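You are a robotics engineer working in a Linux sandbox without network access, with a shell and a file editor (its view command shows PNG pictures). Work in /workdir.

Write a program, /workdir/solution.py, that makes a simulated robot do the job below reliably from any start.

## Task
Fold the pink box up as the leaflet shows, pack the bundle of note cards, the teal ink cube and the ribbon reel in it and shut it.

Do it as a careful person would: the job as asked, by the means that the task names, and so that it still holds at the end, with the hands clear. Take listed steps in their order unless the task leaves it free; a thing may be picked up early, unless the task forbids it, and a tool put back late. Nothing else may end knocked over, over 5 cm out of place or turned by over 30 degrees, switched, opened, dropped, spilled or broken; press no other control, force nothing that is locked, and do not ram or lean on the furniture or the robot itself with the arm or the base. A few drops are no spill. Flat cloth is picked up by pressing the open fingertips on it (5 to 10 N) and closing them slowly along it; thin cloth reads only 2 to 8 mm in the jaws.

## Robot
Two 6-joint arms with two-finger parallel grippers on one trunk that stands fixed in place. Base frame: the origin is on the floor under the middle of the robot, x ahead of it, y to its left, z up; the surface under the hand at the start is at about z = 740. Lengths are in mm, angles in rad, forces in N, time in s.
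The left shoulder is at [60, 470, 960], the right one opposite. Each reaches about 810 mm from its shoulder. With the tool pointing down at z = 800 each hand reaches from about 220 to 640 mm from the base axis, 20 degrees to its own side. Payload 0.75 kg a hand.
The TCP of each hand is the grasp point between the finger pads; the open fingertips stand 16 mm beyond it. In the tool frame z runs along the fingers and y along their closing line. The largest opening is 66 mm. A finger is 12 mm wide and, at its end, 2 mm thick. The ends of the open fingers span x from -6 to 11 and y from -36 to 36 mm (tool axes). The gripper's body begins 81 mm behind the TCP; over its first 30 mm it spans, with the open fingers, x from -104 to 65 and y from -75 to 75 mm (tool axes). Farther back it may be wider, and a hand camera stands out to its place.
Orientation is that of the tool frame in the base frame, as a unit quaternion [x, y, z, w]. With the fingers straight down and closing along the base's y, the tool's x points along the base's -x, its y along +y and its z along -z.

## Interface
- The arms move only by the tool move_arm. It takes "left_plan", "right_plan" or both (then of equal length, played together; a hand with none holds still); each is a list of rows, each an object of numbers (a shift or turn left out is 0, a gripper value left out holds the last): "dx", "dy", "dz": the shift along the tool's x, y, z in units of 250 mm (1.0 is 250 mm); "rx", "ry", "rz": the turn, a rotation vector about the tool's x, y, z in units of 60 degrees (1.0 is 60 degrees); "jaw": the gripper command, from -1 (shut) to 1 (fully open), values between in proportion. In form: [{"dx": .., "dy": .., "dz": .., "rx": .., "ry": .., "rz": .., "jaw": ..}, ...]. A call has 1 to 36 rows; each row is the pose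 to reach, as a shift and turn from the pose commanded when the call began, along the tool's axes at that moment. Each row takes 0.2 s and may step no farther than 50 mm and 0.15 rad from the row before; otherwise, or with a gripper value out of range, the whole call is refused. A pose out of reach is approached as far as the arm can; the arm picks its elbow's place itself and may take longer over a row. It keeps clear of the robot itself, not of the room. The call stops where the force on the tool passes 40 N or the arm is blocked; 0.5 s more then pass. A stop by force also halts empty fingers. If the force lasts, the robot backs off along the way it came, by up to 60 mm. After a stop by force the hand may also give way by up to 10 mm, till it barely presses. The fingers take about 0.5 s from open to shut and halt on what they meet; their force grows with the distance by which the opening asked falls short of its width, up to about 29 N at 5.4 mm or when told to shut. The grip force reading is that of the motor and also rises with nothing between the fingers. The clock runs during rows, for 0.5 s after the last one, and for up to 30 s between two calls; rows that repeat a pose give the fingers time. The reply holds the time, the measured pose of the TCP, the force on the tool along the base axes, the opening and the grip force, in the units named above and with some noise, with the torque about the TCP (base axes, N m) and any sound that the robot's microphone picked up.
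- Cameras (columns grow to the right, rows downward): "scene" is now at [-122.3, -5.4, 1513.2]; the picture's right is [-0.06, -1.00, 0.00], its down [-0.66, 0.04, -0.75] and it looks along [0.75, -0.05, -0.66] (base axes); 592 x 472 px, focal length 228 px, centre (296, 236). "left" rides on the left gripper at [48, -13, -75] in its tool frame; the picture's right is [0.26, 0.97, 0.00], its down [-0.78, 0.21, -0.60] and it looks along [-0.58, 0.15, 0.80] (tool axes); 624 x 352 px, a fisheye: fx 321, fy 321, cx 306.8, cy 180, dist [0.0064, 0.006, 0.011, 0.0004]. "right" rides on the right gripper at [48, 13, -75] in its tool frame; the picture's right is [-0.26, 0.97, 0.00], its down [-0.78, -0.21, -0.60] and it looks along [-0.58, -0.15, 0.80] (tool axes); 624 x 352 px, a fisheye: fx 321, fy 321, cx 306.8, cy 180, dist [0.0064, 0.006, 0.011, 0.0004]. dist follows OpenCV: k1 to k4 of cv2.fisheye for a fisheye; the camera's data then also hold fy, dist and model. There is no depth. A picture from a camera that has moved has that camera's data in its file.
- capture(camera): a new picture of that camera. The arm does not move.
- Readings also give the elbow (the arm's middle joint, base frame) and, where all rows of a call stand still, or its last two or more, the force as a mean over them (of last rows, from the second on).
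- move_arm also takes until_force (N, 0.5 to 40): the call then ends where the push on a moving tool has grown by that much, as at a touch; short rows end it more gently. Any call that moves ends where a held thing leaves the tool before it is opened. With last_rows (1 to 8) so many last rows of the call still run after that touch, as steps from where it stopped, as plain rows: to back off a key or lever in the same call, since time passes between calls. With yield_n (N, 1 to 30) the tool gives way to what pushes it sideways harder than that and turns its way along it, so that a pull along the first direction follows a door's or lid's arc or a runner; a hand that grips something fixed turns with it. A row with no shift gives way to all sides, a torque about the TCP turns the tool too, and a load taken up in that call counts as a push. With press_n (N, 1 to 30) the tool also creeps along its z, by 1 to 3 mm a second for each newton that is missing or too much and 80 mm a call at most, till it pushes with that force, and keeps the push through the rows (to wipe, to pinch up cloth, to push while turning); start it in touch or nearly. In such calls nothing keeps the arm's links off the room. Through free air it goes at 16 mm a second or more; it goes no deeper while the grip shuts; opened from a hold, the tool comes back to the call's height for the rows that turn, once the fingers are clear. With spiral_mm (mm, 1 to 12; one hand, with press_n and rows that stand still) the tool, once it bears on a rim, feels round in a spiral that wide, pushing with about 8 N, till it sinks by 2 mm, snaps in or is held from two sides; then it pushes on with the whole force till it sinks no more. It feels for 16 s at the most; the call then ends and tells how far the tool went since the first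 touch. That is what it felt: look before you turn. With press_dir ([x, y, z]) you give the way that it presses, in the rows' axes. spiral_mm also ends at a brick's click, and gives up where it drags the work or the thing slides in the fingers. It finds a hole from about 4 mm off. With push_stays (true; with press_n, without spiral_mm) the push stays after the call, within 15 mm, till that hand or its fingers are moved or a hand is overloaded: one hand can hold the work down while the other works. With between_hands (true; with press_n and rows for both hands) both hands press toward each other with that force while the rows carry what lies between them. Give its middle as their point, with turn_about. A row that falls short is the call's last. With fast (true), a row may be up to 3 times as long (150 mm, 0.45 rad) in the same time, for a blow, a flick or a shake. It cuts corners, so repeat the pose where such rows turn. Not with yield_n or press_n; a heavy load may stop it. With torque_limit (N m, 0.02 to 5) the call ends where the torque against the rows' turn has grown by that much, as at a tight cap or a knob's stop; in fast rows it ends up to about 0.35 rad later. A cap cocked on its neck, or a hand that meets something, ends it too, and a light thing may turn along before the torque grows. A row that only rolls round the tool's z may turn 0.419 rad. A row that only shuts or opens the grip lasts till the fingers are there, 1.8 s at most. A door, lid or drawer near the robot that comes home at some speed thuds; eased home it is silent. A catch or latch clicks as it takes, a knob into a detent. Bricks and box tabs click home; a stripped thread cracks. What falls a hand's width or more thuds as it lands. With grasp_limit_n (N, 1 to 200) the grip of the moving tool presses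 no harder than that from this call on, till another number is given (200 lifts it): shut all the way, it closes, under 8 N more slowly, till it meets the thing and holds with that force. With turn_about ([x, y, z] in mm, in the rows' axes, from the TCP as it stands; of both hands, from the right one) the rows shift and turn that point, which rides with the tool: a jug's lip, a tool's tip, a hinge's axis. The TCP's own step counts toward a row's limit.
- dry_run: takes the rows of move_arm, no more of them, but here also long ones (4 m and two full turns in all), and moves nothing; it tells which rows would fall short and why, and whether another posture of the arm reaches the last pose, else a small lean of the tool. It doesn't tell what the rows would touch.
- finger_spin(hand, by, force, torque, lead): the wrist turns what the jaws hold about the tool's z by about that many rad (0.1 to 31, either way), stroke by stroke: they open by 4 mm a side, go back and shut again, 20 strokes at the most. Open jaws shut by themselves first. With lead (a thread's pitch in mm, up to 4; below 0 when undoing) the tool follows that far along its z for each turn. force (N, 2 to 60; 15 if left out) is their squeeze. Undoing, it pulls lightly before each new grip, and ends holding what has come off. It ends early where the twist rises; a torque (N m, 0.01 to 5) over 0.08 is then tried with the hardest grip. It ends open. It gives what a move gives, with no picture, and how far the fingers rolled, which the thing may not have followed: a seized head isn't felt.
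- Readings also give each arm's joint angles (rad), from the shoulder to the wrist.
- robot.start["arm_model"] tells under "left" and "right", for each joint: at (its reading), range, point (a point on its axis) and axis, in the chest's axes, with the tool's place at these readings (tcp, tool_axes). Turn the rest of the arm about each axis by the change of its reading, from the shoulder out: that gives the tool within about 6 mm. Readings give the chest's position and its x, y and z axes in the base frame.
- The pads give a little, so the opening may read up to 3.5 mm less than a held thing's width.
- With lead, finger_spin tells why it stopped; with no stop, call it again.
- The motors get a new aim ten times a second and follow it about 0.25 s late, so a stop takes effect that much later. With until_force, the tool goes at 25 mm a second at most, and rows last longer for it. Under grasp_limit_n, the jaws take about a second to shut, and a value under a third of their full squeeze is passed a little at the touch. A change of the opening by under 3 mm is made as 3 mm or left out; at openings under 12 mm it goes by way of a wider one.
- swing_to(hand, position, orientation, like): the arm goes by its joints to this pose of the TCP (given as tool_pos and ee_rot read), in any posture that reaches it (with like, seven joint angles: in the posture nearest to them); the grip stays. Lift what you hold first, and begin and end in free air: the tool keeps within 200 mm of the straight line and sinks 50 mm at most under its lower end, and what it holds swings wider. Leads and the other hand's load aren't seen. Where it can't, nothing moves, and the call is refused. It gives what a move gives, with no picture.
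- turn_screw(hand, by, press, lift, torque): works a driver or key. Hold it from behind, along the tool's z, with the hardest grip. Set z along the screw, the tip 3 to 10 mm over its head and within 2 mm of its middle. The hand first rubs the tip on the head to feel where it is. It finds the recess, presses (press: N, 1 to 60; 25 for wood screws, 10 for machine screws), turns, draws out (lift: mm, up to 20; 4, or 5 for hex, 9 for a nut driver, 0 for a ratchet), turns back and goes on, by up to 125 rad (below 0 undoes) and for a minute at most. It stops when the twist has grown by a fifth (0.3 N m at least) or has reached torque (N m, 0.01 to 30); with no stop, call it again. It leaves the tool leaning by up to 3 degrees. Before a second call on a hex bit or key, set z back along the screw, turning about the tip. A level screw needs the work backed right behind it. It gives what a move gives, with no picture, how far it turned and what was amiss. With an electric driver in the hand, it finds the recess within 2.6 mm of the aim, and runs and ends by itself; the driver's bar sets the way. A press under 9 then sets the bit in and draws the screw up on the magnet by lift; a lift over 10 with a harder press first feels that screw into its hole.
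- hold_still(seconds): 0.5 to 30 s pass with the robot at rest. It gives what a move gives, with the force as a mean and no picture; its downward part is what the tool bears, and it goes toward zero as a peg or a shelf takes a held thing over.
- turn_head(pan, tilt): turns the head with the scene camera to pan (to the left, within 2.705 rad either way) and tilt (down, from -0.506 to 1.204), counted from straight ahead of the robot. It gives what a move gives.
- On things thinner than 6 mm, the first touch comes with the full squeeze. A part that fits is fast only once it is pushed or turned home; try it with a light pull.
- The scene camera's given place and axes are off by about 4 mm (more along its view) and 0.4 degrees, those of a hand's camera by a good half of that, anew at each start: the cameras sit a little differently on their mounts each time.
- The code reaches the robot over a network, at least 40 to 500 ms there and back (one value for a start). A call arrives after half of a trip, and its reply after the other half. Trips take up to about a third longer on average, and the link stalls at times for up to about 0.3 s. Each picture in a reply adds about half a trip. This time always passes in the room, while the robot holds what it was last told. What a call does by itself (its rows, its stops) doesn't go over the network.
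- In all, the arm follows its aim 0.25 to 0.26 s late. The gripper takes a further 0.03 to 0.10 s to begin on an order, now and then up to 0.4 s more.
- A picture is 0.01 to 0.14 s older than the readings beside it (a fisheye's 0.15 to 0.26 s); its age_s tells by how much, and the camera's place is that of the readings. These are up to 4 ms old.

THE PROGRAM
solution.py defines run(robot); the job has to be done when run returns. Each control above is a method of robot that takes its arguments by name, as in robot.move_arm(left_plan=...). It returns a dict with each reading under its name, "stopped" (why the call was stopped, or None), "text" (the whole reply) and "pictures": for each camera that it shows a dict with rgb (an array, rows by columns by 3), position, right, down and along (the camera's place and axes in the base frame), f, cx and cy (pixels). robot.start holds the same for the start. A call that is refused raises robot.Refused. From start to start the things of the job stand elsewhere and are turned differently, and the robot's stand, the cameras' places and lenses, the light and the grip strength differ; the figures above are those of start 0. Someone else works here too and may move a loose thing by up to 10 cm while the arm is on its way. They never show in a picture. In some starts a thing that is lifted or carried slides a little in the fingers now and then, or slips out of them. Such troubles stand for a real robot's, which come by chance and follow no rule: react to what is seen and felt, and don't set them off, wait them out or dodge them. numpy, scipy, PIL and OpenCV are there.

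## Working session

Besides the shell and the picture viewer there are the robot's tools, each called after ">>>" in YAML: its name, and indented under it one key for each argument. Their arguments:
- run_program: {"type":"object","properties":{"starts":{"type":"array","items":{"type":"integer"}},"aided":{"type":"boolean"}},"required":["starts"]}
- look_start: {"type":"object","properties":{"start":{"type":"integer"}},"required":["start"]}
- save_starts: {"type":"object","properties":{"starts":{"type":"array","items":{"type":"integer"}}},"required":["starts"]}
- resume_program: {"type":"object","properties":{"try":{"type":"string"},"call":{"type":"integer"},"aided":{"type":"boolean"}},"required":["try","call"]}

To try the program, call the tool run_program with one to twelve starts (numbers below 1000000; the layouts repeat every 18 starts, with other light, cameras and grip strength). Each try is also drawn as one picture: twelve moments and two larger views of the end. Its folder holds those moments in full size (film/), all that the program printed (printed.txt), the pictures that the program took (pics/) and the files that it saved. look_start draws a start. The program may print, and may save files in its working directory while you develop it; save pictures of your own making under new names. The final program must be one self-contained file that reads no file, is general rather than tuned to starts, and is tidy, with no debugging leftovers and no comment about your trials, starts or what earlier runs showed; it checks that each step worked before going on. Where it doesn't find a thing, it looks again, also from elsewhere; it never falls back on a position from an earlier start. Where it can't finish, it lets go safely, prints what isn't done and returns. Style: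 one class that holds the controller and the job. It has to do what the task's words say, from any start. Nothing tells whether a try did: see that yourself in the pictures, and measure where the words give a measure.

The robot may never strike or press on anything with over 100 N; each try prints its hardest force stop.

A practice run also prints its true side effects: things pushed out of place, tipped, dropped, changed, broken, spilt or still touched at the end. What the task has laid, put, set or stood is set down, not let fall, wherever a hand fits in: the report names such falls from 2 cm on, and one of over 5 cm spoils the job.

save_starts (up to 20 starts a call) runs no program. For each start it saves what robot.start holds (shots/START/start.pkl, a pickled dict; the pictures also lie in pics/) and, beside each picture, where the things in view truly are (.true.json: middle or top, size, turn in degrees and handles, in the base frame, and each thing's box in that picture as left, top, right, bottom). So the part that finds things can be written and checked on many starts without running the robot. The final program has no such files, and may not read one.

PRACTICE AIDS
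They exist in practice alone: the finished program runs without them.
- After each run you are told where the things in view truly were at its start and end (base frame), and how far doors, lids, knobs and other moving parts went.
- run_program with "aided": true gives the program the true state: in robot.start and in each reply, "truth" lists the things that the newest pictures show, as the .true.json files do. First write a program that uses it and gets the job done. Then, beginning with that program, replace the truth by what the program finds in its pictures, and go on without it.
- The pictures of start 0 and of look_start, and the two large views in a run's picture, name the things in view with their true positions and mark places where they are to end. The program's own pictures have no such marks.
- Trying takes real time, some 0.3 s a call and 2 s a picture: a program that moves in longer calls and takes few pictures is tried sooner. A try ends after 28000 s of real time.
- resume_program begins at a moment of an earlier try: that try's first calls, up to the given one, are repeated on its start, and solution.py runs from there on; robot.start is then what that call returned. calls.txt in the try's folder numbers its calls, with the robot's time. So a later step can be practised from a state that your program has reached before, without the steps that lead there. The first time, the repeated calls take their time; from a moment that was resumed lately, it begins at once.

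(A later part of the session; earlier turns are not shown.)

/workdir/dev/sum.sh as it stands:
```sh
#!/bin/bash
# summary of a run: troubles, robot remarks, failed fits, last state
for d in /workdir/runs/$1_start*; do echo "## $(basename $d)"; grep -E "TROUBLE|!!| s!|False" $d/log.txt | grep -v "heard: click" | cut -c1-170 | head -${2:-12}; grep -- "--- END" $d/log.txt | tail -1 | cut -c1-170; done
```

>>> run_program:
  starts: [28,19,22,25,26,27,29,32,34]
  aided: true

```text
start 28: the program ran to its end; ended at 1385 s after 616 calls; force stops 0; side effects: none; picture: runs/083_start28/film.png
truly, at the start (base frame, mm): pink box middle [367.0, -301.0, 741.0], turned 176.0 degrees; bundle of note cards middle [473.0, 83.0, 757.0], turned -86.0 degrees; pink box inside top [367.0, -302.0, 743.0], turned 176.0 degrees; teal ink cube middle [381.0, 77.0, 757.0], turned -86.0 degrees; ribbon reel middle [305.0, 71.0, 757.0], turned -86.0 degrees; pink box left side middle [485.0, -308.0, 741.0], turned to 0.0 degrees (shut 90.0, open 0.0); pink box back wall middle [360.0, -409.0, 741.0], turned to -0.0 degrees (shut 90.0, open 0.0); pink box front wall middle [374.0, -193.0, 741.0], turned to -0.0 degrees (shut 90.0, open 0.0); pink box left back ear middle [478.0, -415.0, 741.0], turned to 0.0 degrees (shut 90.0, open 0.0); pink box left front ear middle [492.0, -201.0, 741.0], turned to -0.0 degrees (shut 90.0, open 0.0); pink box wall top middle [376.0, -163.0, 741.0], turned to -0.0 degrees (shut 90.0, open 0.0); pink box right side middle [249.0, -293.0, 741.0], turned to 0.0 degrees (shut 90.0, open 0.0); pink box inner wall middle [378.0, -133.0, 741.0], turned to -0.0 degrees (shut 90.0, open 0.0); pink box right back ear middle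 [243.0, -401.0, 741.0], turned to 0.0 degrees (shut 90.0, open 0.0); pink box right front ear middle [256.0, -186.0, 741.0], turned to -0.0 degrees (shut 90.0, open 0.0); pink box lid middle [354.0, -511.0, 741.0], turned to 0.0 degrees (shut 90.0, open 0.0)
truly, at the end (base frame, mm): pink box middle [359.0, -82.0, 741.0], turned 178.0 degrees; bundle of note cards middle [391.0, -69.0, 751.0], turned 178.0 degrees; teal ink cube middle [324.0, -51.0, 751.0], turned 178.0 degrees; folded yellow t-shirt middle [381.0, 311.0, 792.0], turned -90.0 degrees; folded yellow t-shirt middle [387.0, 305.0, 771.0], turned -89.0 degrees; folded yellow t-shirt middle [390.0, 309.0, 750.0], turned -91.0 degrees; order board middle [395.0, 77.0, 744.0], turned -86.0 degrees; pink box leaflet middle [759.0, -502.0, 873.0], turned -90.0 degrees; pink box lid middle [358.0, -89.0, 792.0], turned to 94.0 degrees (shut 90.0, open 0.0); pink box wall top middle [361.0, -3.0, 795.0], turned to 80.4 degrees (shut 90.0, open 0.0); teal letter peg middle [407.0, -867.0, 762.0], turned -90.0 degrees; pink box right front ear middle [299.0, -1.0, 768.0], turned to 89.6 degrees (shut 90.0, open 0.0)
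truly, parts that move: pink box left side turns from 90 (shut) to 0 (open) degrees: 0 at the start, 0 to 147.7 on the way, 89.5 at the end; pink box back wall turns from 90 (shut) to 0 (open) degrees: -0 at the start, -0.3 to 90.5 on the way, 87.7 at the end; pink box front wall turns from 90 (shut) to 0 (open) degrees: -0 at the start, -2 to 90.6 on the way, 89.5 at the end; pink box left back ear turns from 90 (shut) to 0 (open) degrees: 0 at the start, -31.4 to 147.7 on the way, 89.5 at the end; pink box left front ear turns from 90 (shut) to 0 (open) degrees: -0 at the start, -31.5 to 145.4 on the way, 89.6 at the end; pink box wall top turns from 90 (shut) to 0 (open) degrees: -0 at the start, -0.9 to 97 on the way, 80.4 at the end; pink box right side turns from 90 (shut) to 0 (open) degrees: 0 at the start, 0 to 146.8 on the way, 89.5 at the end; pink box inner wall turns from 90 (shut) to 0 (open) degrees: -0 at the start, -1.6 to 109.9 on the way, 98.7 at the end
lift the front wall: the panel does not come up
The box is folded, packed and shut.

start 19: the program ran to its end; ended at 1260 s after 518 calls; force stops 0; side effects: none; picture: runs/083_start19/film.png
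truly, at the start (base frame, mm): pink box middle [363.0, -120.0, 741.0], turned -170.0 degrees; bundle of note cards middle [412.0, 209.0, 757.0], turned 92.0 degrees; pink box inside top [364.0, -122.0, 743.0], turned -170.0 degrees; teal ink cube middle [504.0, 212.0, 757.0], turned 92.0 degrees; ribbon reel middle [580.0, 215.0, 757.0], turned 92.0 degrees; order board middle [490.0, 211.0, 744.0], turned 92.0 degrees; pink box right side middle [247.0, -141.0, 741.0], turned to 0.0 degrees (shut 90.0, open 0.0); pink box inner wall middle [334.0, 44.0, 741.0], turned to -0.0 degrees (shut 90.0, open 0.0); pink box front wall middle [344.0, -14.0, 741.0], turned to -0.0 degrees (shut 90.0, open 0.0); pink box back wall middle [383.0, -227.0, 741.0], turned to -0.0 degrees (shut 90.0, open 0.0); pink box wall top middle [339.0, 16.0, 741.0], turned to -0.0 degrees (shut 90.0, open 0.0); pink box right front ear middle [228.0, -36.0, 741.0], turned to -0.0 degrees (shut 90.0, open 0.0); pink box right back ear middle [266.0, -247.0, 741.0], turned to 0.0 degrees (shut 90.0, open 0.0); folded yellow t-shirt middle [381.0, 411.0, 792.0], turned -90.0 degrees; pink box left side middle [480.0, -99.0, 741.0], turned to 0.0 degrees (shut 90.0, open 0.0); pink box left front ear middle [460.0, 6.0, 741.0], turned to -0.0 degrees (shut 90.0, open 0.0)
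truly, at the end (base frame, mm): pink box middle [349.0, -77.0, 741.0], turned 179.0 degrees; bundle of note cards middle [382.0, -65.0, 751.0], turned 0.0 degrees; teal ink cube middle [316.0, -47.0, 751.0], turned -2.0 degrees; folded yellow t-shirt middle [381.0, 411.0, 792.0], turned -90.0 degrees; folded yellow t-shirt middle [387.0, 405.0, 771.0], turned -89.0 degrees; folded yellow t-shirt middle [390.0, 409.0, 750.0], turned -91.0 degrees; pink box leaflet middle [662.0, -402.0, 873.0], turned -105.0 degrees; order board middle [490.0, 211.0, 744.0], turned 92.0 degrees; teal letter peg middle [407.0, -767.0, 762.0], turned -90.0 degrees; purple letter peg middle [473.0, -767.0, 762.0], turned -90.0 degrees; pink box back wall middle [348.0, -159.0, 768.0], turned to 87.8 degrees (shut 90.0, open 0.0); brown letter peg middle [407.0, -807.0, 762.0], turned -90.0 degrees; yellow letter peg middle [473.0, -807.0, 762.0], turned -90.0 degrees; red letter peg middle [407.0, -847.0, 762.0], turned -90.0 degrees; pink box wall top middle [351.0, 2.0, 795.0], turned to 80.4 degrees (shut 90.0, open 0.0); grey letter peg middle [473.0, -847.0, 762.0], turned -90.0 degrees
truly, parts that move: pink box right side turns from 90 (shut) to 0 (open) degrees: 0 at the start, 0 to 147.5 on the way, 89.6 at the end; pink box inner wall turns from 90 (shut) to 0 (open) degrees: -0 at the start, -1.3 to 109.7 on the way, 98.7 at the end; pink box front wall turns from 90 (shut) to 0 (open) degrees: -0 at the start, -2.1 to 90.5 on the way, 89.5 at the end; pink box back wall turns from 90 (shut) to 0 (open) degrees: -0 at the start, -0.6 to 90.5 on the way, 87.8 at the end; pink box wall top turns from 90 (shut) to 0 (open) degrees: -0 at the start, -1.2 to 97 on the way, 80.4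 at the end; pink box right front ear turns from 90 (shut) to 0 (open) degrees: -0 at the start, -30.8 to 146.7 on the way, 89.6 at the end; pink box right back ear turns from 90 (shut) to 0 (open) degrees: 0 at the start, -30.7 to 145.7 on the way, 89.6 at the end; pink box left side turns from 90 (shut) to 0 (open) degrees: 0 at the start, 0 to 144.6 on the way, 89.6 at the end
The box is folded, packed and shut.

start 22: the program ran to its end; ended at 1254 s after 499 calls; force stops 0; side effects: none; picture: runs/083_start22/film.png
truly, at the start (base frame, mm): pink box middle [409.0, -77.0, 741.0], turned -179.0 degrees; bundle of note cards middle [350.0, 214.0, 757.0], turned 105.0 degrees; pink box inside top [409.0, -79.0, 743.0], turned -179.0 degrees; teal ink cube middle [439.0, 238.0, 757.0], turned 105.0 degrees; ribbon reel middle [512.0, 258.0, 757.0], turned 105.0 degrees; order board middle [425.0, 235.0, 744.0], turned 105.0 degrees; pink box right side middle [291.0, -79.0, 741.0], turned to 0.0 degrees (shut 90.0, open 0.0); pink box inner wall middle [406.0, 91.0, 741.0], turned to -0.0 degrees (shut 90.0, open 0.0); folded yellow t-shirt middle [431.0, 461.0, 792.0], turned -90.0 degrees; pink box right front ear middle [289.0, 28.0, 741.0], turned to -0.0 degrees (shut 90.0, open 0.0); pink box wall top middle [406.0, 61.0, 741.0], turned to -0.0 degrees (shut 90.0, open 0.0); folded yellow t-shirt middle [437.0, 455.0, 771.0], turned -89.0 degrees; pink box right back ear middle [293.0, -187.0, 741.0], turned to 0.0 degrees (shut 90.0, open 0.0); pink box front wall middle [407.0, 31.0, 741.0], turned to -0.0 degrees (shut 90.0, open 0.0); folded yellow t-shirt middle [440.0, 459.0, 750.0], turned -91.0 degrees; pink box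 back wall middle [411.0, -185.0, 741.0], turned to -0.0 degrees (shut 90.0, open 0.0)
truly, at the end (base frame, mm): pink box middle [348.0, -86.0, 741.0], turned 180.0 degrees; bundle of note cards middle [379.0, -75.0, 751.0], turned 0.0 degrees; teal ink cube middle [313.0, -55.0, 751.0], turned 0.0 degrees; folded yellow t-shirt middle [431.0, 461.0, 792.0], turned -90.0 degrees; folded yellow t-shirt middle [437.0, 455.0, 771.0], turned -89.0 degrees; folded yellow t-shirt middle [440.0, 459.0, 750.0], turned -91.0 degrees; order board middle [425.0, 234.0, 744.0], turned 105.0 degrees; teal letter peg middle [457.0, -717.0, 762.0], turned -90.0 degrees; purple letter peg middle [523.0, -717.0, 762.0], turned -90.0 degrees; brown letter peg middle [457.0, -758.0, 762.0], turned -90.0 degrees; pink box back wall middle [348.0, -168.0, 768.0], turned to 87.7 degrees (shut 90.0, open 0.0); yellow letter peg middle [523.0, -758.0, 762.0], turned -90.0 degrees; red letter peg middle [457.0, -798.0, 762.0], turned -90.0 degrees; letter rack middle [490.0, -798.0, 749.0], turned -90.0 degrees; grey letter peg middle [523.0, -798.0, 762.0], turned -90.0 degrees; pink box leaflet middle [732.0, -338.0, 873.0], turned -105.0 degrees
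truly, parts that move: pink box right side turns from 90 (shut) to 0 (open) degrees: 0 at the start, 0 to 146.8 on the way, 89.4 at the end; pink box inner wall turns from 90 (shut) to 0 (open) degrees: -0 at the start, -1.6 to 109.7 on the way, 100.2 at the end; pink box right front ear turns from 90 (shut) to 0 (open) degrees: -0 at the start, -27.9 to 146.3 on the way, 89.6 at the end; pink box wall top turns from 90 (shut) to 0 (open) degrees: -0 at the start, -0.3 to 97.2 on the way, 78.9 at the end; pink box right back ear turns from 90 (shut) to 0 (open) degrees: 0 at the start, -27.9 to 145.7 on the way, 89.7 at the end; pink box front wall turns from 90 (shut) to 0 (open) degrees: -0 at the start, -2.6 to 90.9 on the way, 89.6 at the end; pink box back wall turns from 90 (shut) to 0 (open) degrees: -0 at the start, -0.6 to 90.5 on the way, 87.7 at the end; pink box lid flap turns from 90 (shut) to 0 (open) degrees: 0 at the start, -22.1 to 107.5 on the way, 86.9 at the end
The box is folded, packed and shut.

start 25: the program ran to its end; ended at 1583 s after 646 calls; force stops 0; side effects: none; picture: runs/083_start25/film.png
truly, at the start (base frame, mm): pink box middle [353.0, -170.0, 741.0], turned -180.0 degrees; bundle of note cards middle [556.0, 158.0, 757.0], turned -77.0 degrees; pink box inside top [353.0, -171.0, 743.0], turned -180.0 degrees; teal ink cube middle [467.0, 137.0, 757.0], turned -77.0 degrees; ribbon reel middle [393.0, 119.0, 757.0], turned -77.0 degrees; folded yellow t-shirt middle [381.0, 361.0, 792.0], turned -90.0 degrees; folded yellow t-shirt middle [387.0, 355.0, 771.0], turned -89.0 degrees; order board middle [481.0, 140.0, 744.0], turned -77.0 degrees; folded yellow t-shirt middle [390.0, 359.0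, 750.0], turned -91.0 degrees; pink box front wall middle [352.0, -61.0, 741.0], turned to -0.0 degrees (shut 90.0, open 0.0); pink box wall top middle [352.0, -31.0, 741.0], turned to -0.0 degrees (shut 90.0, open 0.0); pink box right side middle [235.0, -170.0, 741.0], turned to 0.0 degrees (shut 90.0, open 0.0); pink box right front ear middle [234.0, -63.0, 741.0], turned to -0.0 degrees (shut 90.0, open 0.0); pink box inner wall middle [352.0, -2.0, 741.0], turned to -0.0 degrees (shut 90.0, open 0.0); pink box left side middle [471.0, -169.0, 741.0], turned to 0.0 degrees (shut 90.0, open 0.0); pink box left front ear middle [470.0, -62.0, 741.0], turned to -0.0 degrees (shut 90.0, open 0.0)
truly, at the end (base frame, mm): pink box middle [351.0, -77.0, 741.0], turned 179.0 degrees; bundle of note cards middle [380.0, -65.0, 751.0], turned 179.0 degrees; teal ink cube middle [315.0, -47.0, 751.0], turned 178.0 degrees; folded yellow t-shirt middle [381.0, 361.0, 792.0], turned -90.0 degrees; folded yellow t-shirt middle [387.0, 355.0, 771.0], turned -89.0 degrees; folded yellow t-shirt middle [390.0, 359.0, 750.0], turned -91.0 degrees; pink box leaflet middle [692.0, -411.0, 873.0], turned -98.0 degrees; order board middle [481.0, 140.0, 744.0], turned -76.0 degrees; teal letter peg middle [407.0, -817.0, 762.0], turned -90.0 degrees; purple letter peg middle [473.0, -817.0, 762.0], turned -90.0 degrees; brown letter peg middle [407.0, -857.0, 762.0], turned -90.0 degrees; pink box wall top middle [352.0, 1.0, 795.0], turned to 79.9 degrees (shut 90.0, open 0.0); pink box front wall middle [352.0, 5.0, 768.0], turned to 89.6 degrees (shut 90.0, open 0.0); pink box right front ear middle [290.0, 2.0, 768.0], turned to 89.6 degrees (shut 90.0, open 0.0); yellow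 letter peg middle [473.0, -857.0, 762.0], turned -90.0 degrees; pink box lid middle [351.0, -84.0, 793.0], turned to 93.7 degrees (shut 90.0, open 0.0)
truly, parts that move: pink box front wall turns from 90 (shut) to 0 (open) degrees: -0 at the start, -2.4 to 90.5 on the way, 89.6 at the end; pink box wall top turns from 90 (shut) to 0 (open) degrees: -0 at the start, -0.8 to 97.2 on the way, 79.9 at the end; pink box right side turns from 90 (shut) to 0 (open) degrees: 0 at the start, 0 to 145.7 on the way, 89.5 at the end; pink box right front ear turns from 90 (shut) to 0 (open) degrees: -0 at the start, -26.3 to 148.6 on the way, 89.6 at the end; pink box inner wall turns from 90 (shut) to 0 (open) degrees: -0 at the start, -1.6 to 109.7 on the way, 99.2 at the end; pink box left side turns from 90 (shut) to 0 (open) degrees: 0 at the start, 0 to 142.9 on the way, 89.5 at the end; pink box left front ear turns from 90 (shut) to 0 (open) degrees: -0 at the start, -18.2 to 144.5 on the way, 89.6 at the end; pink box back wall turns from 90 (shut) to 0 (open) degrees: -0 at the start, -0.8 to 90.5 on the way, 87.7 at the end
fold up a side: a pose was out of reach
lift the front wall: the panel does not come up
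The box is folded, packed and shut.

start 26: the program ran to its end; ended at 1306 s after 522 calls; force stops 0; side effects: none; picture: runs/083_start26/film.png
truly, at the start (base frame, mm): pink box middle [418.0, -72.0, 741.0], turned 173.0 degrees; bundle of note cards middle [489.0, 217.0, 757.0], turned -92.0 degrees; pink box inside top [418.0, -74.0, 743.0], turned 173.0 degrees; teal ink cube middle [397.0, 220.0, 757.0], turned -92.0 degrees; ribbon reel middle [321.0, 222.0, 757.0], turned -92.0 degrees; pink box right side middle [300.0, -58.0, 741.0], turned to 0.0 degrees (shut 90.0, open 0.0); pink box right back ear middle [288.0, -165.0, 741.0], turned to 0.0 degrees (shut 90.0, open 0.0); pink box right front ear middle [313.0, 49.0, 741.0], turned to -0.0 degrees (shut 90.0, open 0.0); pink box back wall middle [405.0, -180.0, 741.0], turned to -0.0 degrees (shut 90.0, open 0.0); pink box front wall middle [431.0, 35.0, 741.0], turned to -0.0 degrees (shut 90.0, open 0.0); pink box wall top middle [434.0, 65.0, 741.0], turned to -0.0 degrees (shut 90.0, open 0.0); pink box inner wall middle [438.0, 94.0, 741.0], turned to -0.0 degrees (shut 90.0, open 0.0); order board middle [411.0, 219.0, 744.0], turned -92.0 degrees; pink box left side middle [535.0, -86.0, 741.0], turned to 0.0 degrees (shut 90.0, open 0.0); pink box right lid wing middle [286.0, -272.0, 741.0], turned to 0.0 degrees (shut 90.0, open 0.0); pink box left back ear middle [522.0, -193.0, 741.0], turned to 0.0 degrees (shut 90.0, open 0.0)
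truly, at the end (base frame, mm): pink box middle [347.0, -77.0, 741.0], turned -180.0 degrees; bundle of note cards middle [380.0, -64.0, 751.0], turned -179.0 degrees; teal ink cube middle [311.0, -44.0, 751.0], turned -177.0 degrees; folded yellow t-shirt middle [431.0, 461.0, 792.0], turned -90.0 degrees; folded yellow t-shirt middle [437.0, 455.0, 771.0], turned -89.0 degrees; folded yellow t-shirt middle [440.0, 459.0, 750.0], turned -91.0 degrees; order board middle [411.0, 219.0, 744.0], turned -92.0 degrees; teal letter peg middle [457.0, -717.0, 762.0], turned -90.0 degrees; purple letter peg middle [523.0, -717.0, 762.0], turned -90.0 degrees; brown letter peg middle [457.0, -758.0, 762.0], turned -90.0 degrees; pink box back wall middle [348.0, -160.0, 768.0], turned to 87.7 degrees (shut 90.0, open 0.0); yellow letter peg middle [523.0, -758.0, 762.0], turned -90.0 degrees; red letter peg middle [457.0, -798.0, 762.0], turned -90.0 degrees; letter rack middle [490.0, -798.0, 749.0], turned -90.0 degrees; grey letter peg middle [523.0, -798.0, 762.0], turned -90.0 degrees; pink letter peg middle [457.0, -838.0, 762.0], turned -90.0 degrees
truly, parts that move: pink box right side turns from 90 (shut) to 0 (open) degrees: 0 at the start, 0 to 146.1 on the way, 89.5 at the end; pink box right back ear turns from 90 (shut) to 0 (open) degrees: 0 at the start, -27.2 to 146.4 on the way, 89.7 at the end; pink box right front ear turns from 90 (shut) to 0 (open) degrees: -0 at the start, -27.2 to 146.4 on the way, 89.6 at the end; pink box back wall turns from 90 (shut) to 0 (open) degrees: -0 at the start, -0.5 to 90.5 on the way, 87.7 at the end; pink box front wall turns from 90 (shut) to 0 (open) degrees: -0 at the start, -2.4 to 90.7 on the way, 89.5 at the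 end; pink box wall top turns from 90 (shut) to 0 (open) degrees: -0 at the start, -0.3 to 97.5 on the way, 80.2 at the end; pink box inner wall turns from 90 (shut) to 0 (open) degrees: -0 at the start, -1.5 to 109.1 on the way, 98.9 at the end; pink box left side turns from 90 (shut) to 0 (open) degrees: 0 at the start, 0 to 143.6 on the way, 89.5 at the end
The box is folded, packed and shut.

start 27: the program ran to its end; ended at 1297 s after 547 calls; force stops 0; side effects: none; picture: runs/083_start27/film.png
truly, at the start (base frame, mm): pink box middle [447.0, -171.0, 741.0], turned -166.0 degrees; bundle of note cards middle [493.0, 171.0, 757.0], turned -89.0 degrees; pink box inside top [447.0, -172.0, 743.0], turned -166.0 degrees; teal ink cube middle [401.0, 170.0, 757.0], turned -89.0 degrees; ribbon reel middle [325.0, 169.0, 757.0], turned -89.0 degrees; pink box right front ear middle [306.0, -96.0, 741.0], turned to -0.0 degrees (shut 90.0, open 0.0); pink box front wall middle [420.0, -66.0, 741.0], turned to -0.0 degrees (shut 90.0, open 0.0); pink box wall top middle [412.0, -37.0, 741.0], turned to -0.0 degrees (shut 90.0, open 0.0); pink box inner wall middle [405.0, -8.0, 741.0], turned to -0.0 degrees (shut 90.0, open 0.0); pink box right side middle [332.0, -200.0, 741.0], turned to 0.0 degrees (shut 90.0, open 0.0); pink box left front ear middle [534.0, -37.0, 741.0], turned to -0.0 degrees (shut 90.0, open 0.0); pink box right back ear middle [359.0, -304.0, 741.0], turned to 0.0 degrees (shut 90.0, open 0.0); pink box left side middle [561.0, -141.0, 741.0], turned to 0.0 degrees (shut 90.0, open 0.0); pink box back wall middle [473.0, -276.0, 741.0], turned to -0.0 degrees (shut 90.0, open 0.0); order board middle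 [415.0, 170.0, 744.0], turned -89.0 degrees; pink box left back ear middle [588.0, -246.0, 741.0], turned to 0.0 degrees (shut 90.0, open 0.0)
truly, at the end (base frame, mm): pink box middle [348.0, -82.0, 741.0], turned 180.0 degrees; bundle of note cards middle [376.0, -73.0, 751.0], turned 179.0 degrees; teal ink cube middle [310.0, -51.0, 751.0], turned 180.0 degrees; folded yellow t-shirt middle [431.0, 361.0, 792.0], turned -90.0 degrees; folded yellow t-shirt middle [437.0, 355.0, 771.0], turned -89.0 degrees; folded yellow t-shirt middle [440.0, 359.0, 750.0], turned -91.0 degrees; order board middle [415.0, 170.0, 744.0], turned -89.0 degrees; pink box back wall middle [348.0, -165.0, 768.0], turned to 87.7 degrees (shut 90.0, open 0.0); teal letter peg middle [457.0, -817.0, 762.0], turned -90.0 degrees; pink box leaflet middle [751.0, -462.0, 873.0], turned -92.0 degrees; pink box lid middle [348.0, -89.0, 792.0], turned to 94.1 degrees (shut 90.0, open 0.0); purple letter peg middle [523.0, -817.0, 762.0], turned -90.0 degrees; pink box wall top middle [348.0, -4.0, 795.0], turned to 79.4 degrees (shut 90.0, open 0.0); brown letter peg middle [457.0, -857.0, 762.0], turned -90.0 degrees
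truly, parts that move: pink box right front ear turns from 90 (shut) to 0 (open) degrees: -0 at the start, -27.9 to 147 on the way, 89.6 at the end; pink box front wall turns from 90 (shut) to 0 (open) degrees: -0 at the start, -1.7 to 90.6 on the way, 89.6 at the end; pink box wall top turns from 90 (shut) to 0 (open) degrees: -0 at the start, -0.3 to 96.2 on the way, 79.4 at the end; pink box inner wall turns from 90 (shut) to 0 (open) degrees: -0 at the start, -1.5 to 109.7 on the way, 99.8 at the end; pink box right side turns from 90 (shut) to 0 (open) degrees: 0 at the start, 0 to 146.5 on the way, 89.6 at the end; pink box left front ear turns from 90 (shut) to 0 (open) degrees: -0 at the start, -20.7 to 142.9 on the way, 89.6 at the end; pink box right back ear turns from 90 (shut) to 0 (open) degrees: 0 at the start, -27.9 to 147.2 on the way, 89.5 at the end; pink box left side turns from 90 (shut) to 0 (open) degrees: 0 at the start, 0 to 143.8 on the way, 89.6 at the end
The box is folded, packed and shut.

start 29: the program ran to its end; ended at 1252 s after 503 calls; force stops 0; side effects: none; picture: runs/083_start29/film.png
truly, at the start (base frame, mm): pink box middle [363.0, -128.0, 741.0], turned -166.0 degrees; bundle of note cards middle [544.0, 159.0, 757.0], turned -107.0 degrees; pink box inside top [364.0, -130.0, 743.0], turned -166.0 degrees; teal ink cube middle [456.0, 185.0, 757.0], turned -107.0 degrees; ribbon reel middle [383.0, 207.0, 757.0], turned -107.0 degrees; order board middle [469.0, 181.0, 744.0], turned -107.0 degrees; pink box inner wall middle [322.0, 34.0, 741.0], turned to -0.0 degrees (shut 90.0, open 0.0); folded yellow t-shirt middle [381.0, 411.0, 792.0], turned -90.0 degrees; pink box right side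 middle [249.0, -157.0, 741.0], turned to 0.0 degrees (shut 90.0, open 0.0); pink box wall top middle [329.0, 6.0, 741.0], turned to -0.0 degrees (shut 90.0, open 0.0); pink box front wall middle [337.0, -23.0, 741.0], turned to -0.0 degrees (shut 90.0, open 0.0); folded yellow t-shirt middle [387.0, 405.0, 771.0], turned -89.0 degrees; pink box left front ear middle [451.0, 5.0, 741.0], turned to -0.0 degrees (shut 90.0, open 0.0); pink box back wall middle [390.0, -233.0, 741.0], turned to -0.0 degrees (shut 90.0, open 0.0); pink box right front ear middle [223.0, -53.0, 741.0], turned to -0.0 degrees (shut 90.0, open 0.0); pink box right back ear middle [275.0, -262.0, 741.0], turned to 0.0 degrees (shut 90.0, open 0.0)
truly, at the end (base frame, mm): pink box middle [346.0, -85.0, 741.0], turned 179.0 degrees; bundle of note cards middle [379.0, -73.0, 751.0], turned 178.0 degrees; teal ink cube middle [312.0, -53.0, 751.0], turned 179.0 degrees; folded yellow t-shirt middle [381.0, 411.0, 792.0], turned -90.0 degrees; folded yellow t-shirt middle [387.0, 405.0, 771.0], turned -89.0 degrees; folded yellow t-shirt middle [390.0, 409.0, 750.0], turned -91.0 degrees; order board middle [470.0, 181.0, 744.0], turned -107.0 degrees; teal letter peg middle [407.0, -767.0, 762.0], turned -90.0 degrees; purple letter peg middle [473.0, -767.0, 762.0], turned -90.0 degrees; pink box back wall middle [345.0, -168.0, 768.0], turned to 87.7 degrees (shut 90.0, open 0.0); brown letter peg middle [407.0, -807.0, 762.0], turned -90.0 degrees; yellow letter peg middle [473.0, -807.0, 762.0], turned -90.0 degrees; pink box leaflet middle [732.0, -369.0, 873.0], turned -100.0 degrees; red letter peg middle [407.0, -847.0, 762.0], turned -90.0 degrees; pink box lid middle [346.0, -92.0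, 792.0], turned to 93.8 degrees (shut 90.0, open 0.0); grey letter peg middle [473.0, -847.0, 762.0], turned -90.0 degrees
truly, parts that move: pink box inner wall turns from 90 (shut) to 0 (open) degrees: -0 at the start, -1.5 to 109.6 on the way, 99.7 at the end; pink box right side turns from 90 (shut) to 0 (open) degrees: 0 at the start, 0 to 146.9 on the way, 89.5 at the end; pink box wall top turns from 90 (shut) to 0 (open) degrees: -0 at the start, -0.2 to 97.2 on the way, 79.4 at the end; pink box front wall turns from 90 (shut) to 0 (open) degrees: -0 at the start, -2.6 to 91 on the way, 89.6 at the end; pink box left front ear turns from 90 (shut) to 0 (open) degrees: -0 at the start, -21.4 to 142 on the way, 89.6 at the end; pink box back wall turns from 90 (shut) to 0 (open) degrees: -0 at the start, -1.9 to 90.5 on the way, 87.7 at the end; pink box right front ear turns from 90 (shut) to 0 (open) degrees: -0 at the start, -27.9 to 145.1 on the way, 89.6 at the end; pink box right back ear turns from 90 (shut) to 0 (open) degrees: 0 at the start, -27.9 to 144.9 on the way, 89.6 at the end
The box is folded, packed and shut.

start 32: the program ran to its end; ended at 1307 s after 552 calls; force stops 0; side effects: none; picture: runs/083_start32/film.png
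truly, at the start (base frame, mm): pink box middle [453.0, -196.0, 741.0], turned -169.0 degrees; bundle of note cards middle [479.0, 143.0, 757.0], turned -88.0 degrees; pink box inside top [453.0, -198.0, 743.0], turned -169.0 degrees; teal ink cube middle [387.0, 140.0, 757.0], turned -88.0 degrees; ribbon reel middle [311.0, 137.0, 757.0], turned -88.0 degrees; pink box right side middle [337.0, -220.0, 741.0], turned to 0.0 degrees (shut 90.0, open 0.0); order board middle [401.0, 140.0, 744.0], turned -88.0 degrees; pink box right front ear middle [316.0, -114.0, 741.0], turned to -0.0 degrees (shut 90.0, open 0.0); pink box right back ear middle [358.0, -325.0, 741.0], turned to 0.0 degrees (shut 90.0, open 0.0); pink box inner wall middle [420.0, -32.0, 741.0], turned to -0.0 degrees (shut 90.0, open 0.0); pink box front wall middle [431.0, -90.0, 741.0], turned to -0.0 degrees (shut 90.0, open 0.0); pink box back wall middle [474.0, -303.0, 741.0], turned to -0.0 degrees (shut 90.0, open 0.0); pink box wall top middle [425.0, -61.0, 741.0], turned to -0.0 degrees (shut 90.0, open 0.0); pink box left side middle [569.0, -173.0, 741.0], turned to 0.0 degrees (shut 90.0, open 0.0); folded yellow t-shirt middle [381.0, 361.0, 792.0], turned -90.0 degrees; pink box right lid wing middle [390.0, -428.0, 741.0], turned to 0.0 degrees (shut 90.0, open 0.0)
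truly, at the end (base frame, mm): pink box middle [348.0, -78.0, 741.0], turned 180.0 degrees; bundle of note cards middle [380.0, -64.0, 751.0], turned 179.0 degrees; teal ink cube middle [314.0, -47.0, 751.0], turned 178.0 degrees; folded yellow t-shirt middle [381.0, 361.0, 792.0], turned -90.0 degrees; folded yellow t-shirt middle [387.0, 355.0, 771.0], turned -89.0 degrees; folded yellow t-shirt middle [390.0, 359.0, 750.0], turned -91.0 degrees; order board middle [401.0, 141.0, 744.0], turned -88.0 degrees; pink box leaflet middle [741.0, -436.0, 873.0], turned -93.0 degrees; teal letter peg middle [407.0, -817.0, 762.0], turned -90.0 degrees; purple letter peg middle [473.0, -817.0, 762.0], turned -90.0 degrees; brown letter peg middle [407.0, -857.0, 762.0], turned -90.0 degrees; pink box lid middle [348.0, -85.0, 792.0], turned to 94.1 degrees (shut 90.0, open 0.0); pink box wall top middle [349.0, 1.0, 795.0], turned to 79.7 degrees (shut 90.0, open 0.0); yellow letter peg middle [473.0, -857.0, 762.0], turned -90.0 degrees; pink box right front ear middle [287.0, 1.0, 768.0], turned to 89.6 degrees (shut 90.0, open 0.0); pink box front wall middle [349.0, 4.0, 768.0], turned to 89.6 degrees (shut 90.0, open 0.0)
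truly, parts that move: pink box right side turns from 90 (shut) to 0 (open) degrees: 0 at the start, 0 to 147 on the way, 89.6 at the end; pink box right front ear turns from 90 (shut) to 0 (open) degrees: -0 at the start, -28.1 to 147.2 on the way, 89.6 at the end; pink box right back ear turns from 90 (shut) to 0 (open) degrees: 0 at the start, -28 to 147 on the way, 89.6 at the end; pink box inner wall turns from 90 (shut) to 0 (open) degrees: -0 at the start, -1.1 to 110.1 on the way, 99.4 at the end; pink box front wall turns from 90 (shut) to 0 (open) degrees: -0 at the start, -1.3 to 90.6 on the way, 89.6 at the end; pink box back wall turns from 90 (shut) to 0 (open) degrees: -0 at the start, -0.6 to 90.5 on the way, 87.7 at the end; pink box wall top turns from 90 (shut) to 0 (open) degrees: -0 at the start, -1.3 to 96.6 on the way, 79.7 at the end; pink box left side turns from 90 (shut) to 0 (open) degrees: 0 at the start, 0 to 142.8 on the way, 89.6 at the end
The box is folded, packed and shut.

start 34: the program ran to its end; ended at 1220 s after 512 calls; force stops 0; side effects: none; picture: runs/083_start34/film.png
truly, at the start (base frame, mm): pink box middle [421.0, -158.0, 741.0], turned 178.0 degrees; bundle of note cards middle [556.0, 126.0, 757.0], turned -91.0 degrees; pink box inside top [421.0, -159.0, 743.0], turned 178.0 degrees; teal ink cube middle [464.0, 127.0, 757.0], turned -91.0 degrees; ribbon reel middle [388.0, 128.0, 757.0], turned -91.0 degrees; pink box right side middle [303.0, -155.0, 741.0], turned to 0.0 degrees (shut 90.0, open 0.0); pink box right front ear middle [306.0, -47.0, 741.0], turned to -0.0 degrees (shut 90.0, open 0.0); pink box front wall middle [424.0, -50.0, 741.0], turned to -0.0 degrees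 (shut 90.0, open 0.0); pink box wall top middle [425.0, -20.0, 741.0], turned to -0.0 degrees (shut 90.0, open 0.0); pink box inner wall middle [425.0, 10.0, 741.0], turned to -0.0 degrees (shut 90.0, open 0.0); pink box right back ear middle [300.0, -262.0, 741.0], turned to 0.0 degrees (shut 90.0, open 0.0); pink box back wall middle [418.0, -266.0, 741.0], turned to -0.0 degrees (shut 90.0, open 0.0); order board middle [478.0, 127.0, 744.0], turned -91.0 degrees; pink box left side middle [539.0, -161.0, 741.0], turned to 0.0 degrees (shut 90.0, open 0.0); pink box left front ear middle [542.0, -53.0, 741.0], turned to -0.0 degrees (shut 90.0, open 0.0); folded yellow t-shirt middle [431.0, 361.0, 792.0], turned -90.0 degrees
truly, at the end (base frame, mm): pink box middle [350.0, -83.0, 741.0], turned 179.0 degrees; bundle of note cards middle [383.0, -77.0, 751.0], turned 178.0 degrees; teal ink cube middle [314.0, -55.0, 751.0], turned 176.0 degrees; folded yellow t-shirt middle [431.0, 361.0, 792.0], turned -90.0 degrees; folded yellow t-shirt middle [437.0, 355.0, 771.0], turned -89.0 degrees; folded yellow t-shirt middle [440.0, 359.0, 750.0], turned -91.0 degrees; order board middle [478.0, 127.0, 744.0], turned -91.0 degrees; teal letter peg middle [457.0, -817.0, 762.0], turned -90.0 degrees; purple letter peg middle [523.0, -817.0, 762.0], turned -90.0 degrees; pink box lid middle [350.0, -90.0, 792.0], turned to 94.1 degrees (shut 90.0, open 0.0); pink box wall top middle [351.0, -4.0, 795.0], turned to 80.2 degrees (shut 90.0, open 0.0); brown letter peg middle [457.0, -857.0, 762.0], turned -90.0 degrees; pink box front wall middle [351.0, -1.0, 768.0], turned to 89.6 degrees (shut 90.0, open 0.0); pink box right front ear middle [288.0, -4.0, 768.0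], turned to 89.6 degrees (shut 90.0, open 0.0); pink box inner wall middle [351.0, -8.0, 770.0], turned to 98.9 degrees (shut 90.0, open 0.0)
truly, parts that move: pink box right side turns from 90 (shut) to 0 (open) degrees: 0 at the start, 0 to 146.9 on the way, 89.6 at the end; pink box right front ear turns from 90 (shut) to 0 (open) degrees: -0 at the start, -27.9 to 147.9 on the way, 89.6 at the end; pink box front wall turns from 90 (shut) to 0 (open) degrees: -0 at the start, -0.9 to 90.7 on the way, 89.6 at the end; pink box wall top turns from 90 (shut) to 0 (open) degrees: -0 at the start, -0.2 to 97.1 on the way, 80.2 at the end; pink box inner wall turns from 90 (shut) to 0 (open) degrees: -0 at the start, -1.5 to 110 on the way, 98.9 at the end; pink box right back ear turns from 90 (shut) to 0 (open) degrees: 0 at the start, -27.9 to 146 on the way, 89.6 at the end; pink box back wall turns from 90 (shut) to 0 (open) degrees: -0 at the start, -0.2 to 90.5 on the way, 87.7 at the end; pink box left side turns from 90 (shut) to 0 (open) degrees: 0 at the start, 0 to 141.7 on the way, 89.6 at the end
The box is folded, packed and shut.
```

```bash
cd /workdir; dev/sum.sh 083
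```

```text
## 083_start19
518 --- END 17 True t=1259 rs=90 iw=99 fw=90 bw=88 wt=80 rfe=90 rbe=90 ls=90 lfe=90 lf=85 rlw=89 l=95 llw=88 lbe=90
## 083_start22
312 !! stopped in row 9 (left hand): the held thing left the tool; the commanded pose is now the measured one
499 --- END 17 True t=1254 rs=89 iw=100 rfe=90 wt=79 rbe=90 fw=90 bw=88 lf=87 rlw=89 l=93 llw=90 lfe=90 ls=89 lbe=90
## 083_start25
133 !! left hand out of reach, approached as far as the arm can: row 2 (row 2: the arm would meet the robot's body; short by 3.0 mm and 0.0 rad)
133 TROUBLE a pose was out of reach
371 TROUBLE the panel does not come up
646 --- END 17 True t=1582 fw=90 wt=80 rs=90 rfe=90 iw=99 ls=90 lfe=90 bw=88 lf=86 l=94 llw=89 rlw=89 lbe=90 rbe=90
## 083_start26
522 --- END 17 True t=1306 rs=90 rbe=90 rfe=90 bw=88 fw=90 wt=80 iw=99 ls=90 rlw=89 lbe=90 lf=86 l=94 llw=89 lfe=90
## 083_start27
547 --- END 17 True t=1297 rfe=90 fw=90 wt=79 iw=100 rs=90 lfe=90 rbe=90 ls=90 bw=88 lbe=90 rlw=89 lf=86 l=94 llw=89
## 083_start28
382 TROUBLE the panel does not come up
616 --- END 17 True t=1385 ls=90 bw=88 fw=90 lbe=90 lfe=90 wt=80 rs=90 iw=99 rbe=90 rfe=90 l=94 llw=89 rlw=89 lf=86
## 083_start29
503 --- END 17 True t=1252 iw=100 rs=90 wt=79 fw=90 lfe=90 bw=88 rfe=90 rbe=90 ls=90 lf=86 rlw=89 l=94 llw=89 lbe=90
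## 083_start32
552 --- END 17 True t=1306 rs=90 rfe=90 rbe=90 iw=99 fw=90 bw=88 wt=80 ls=90 rlw=89 l=94 lf=86 llw=89 lfe=90 lbe=90
## 083_start34
512 --- END 17 True t=1219 rs=90 rfe=90 fw=90 wt=80 iw=99 rbe=90 bw=88 ls=90 lfe=90 lf=86 l=94 rlw=89 llw=88 lbe=90
```

```bash
cd /workdir; ls; wc -l dev/packer.py; grep -n '#D$' dev/packer.py; cat solution.py
```

```text
dev
pics
runs
shots
solution.py
start0
1231 dev/packer.py
633:        self.shown = (pixels, found, due, seen, matched)  #D
695:        self.info = best[0]  #D
import sys; sys.path.insert(0,'/workdir/dev')
from aid import *
def run(robot):
    Aided(robot).run()
```

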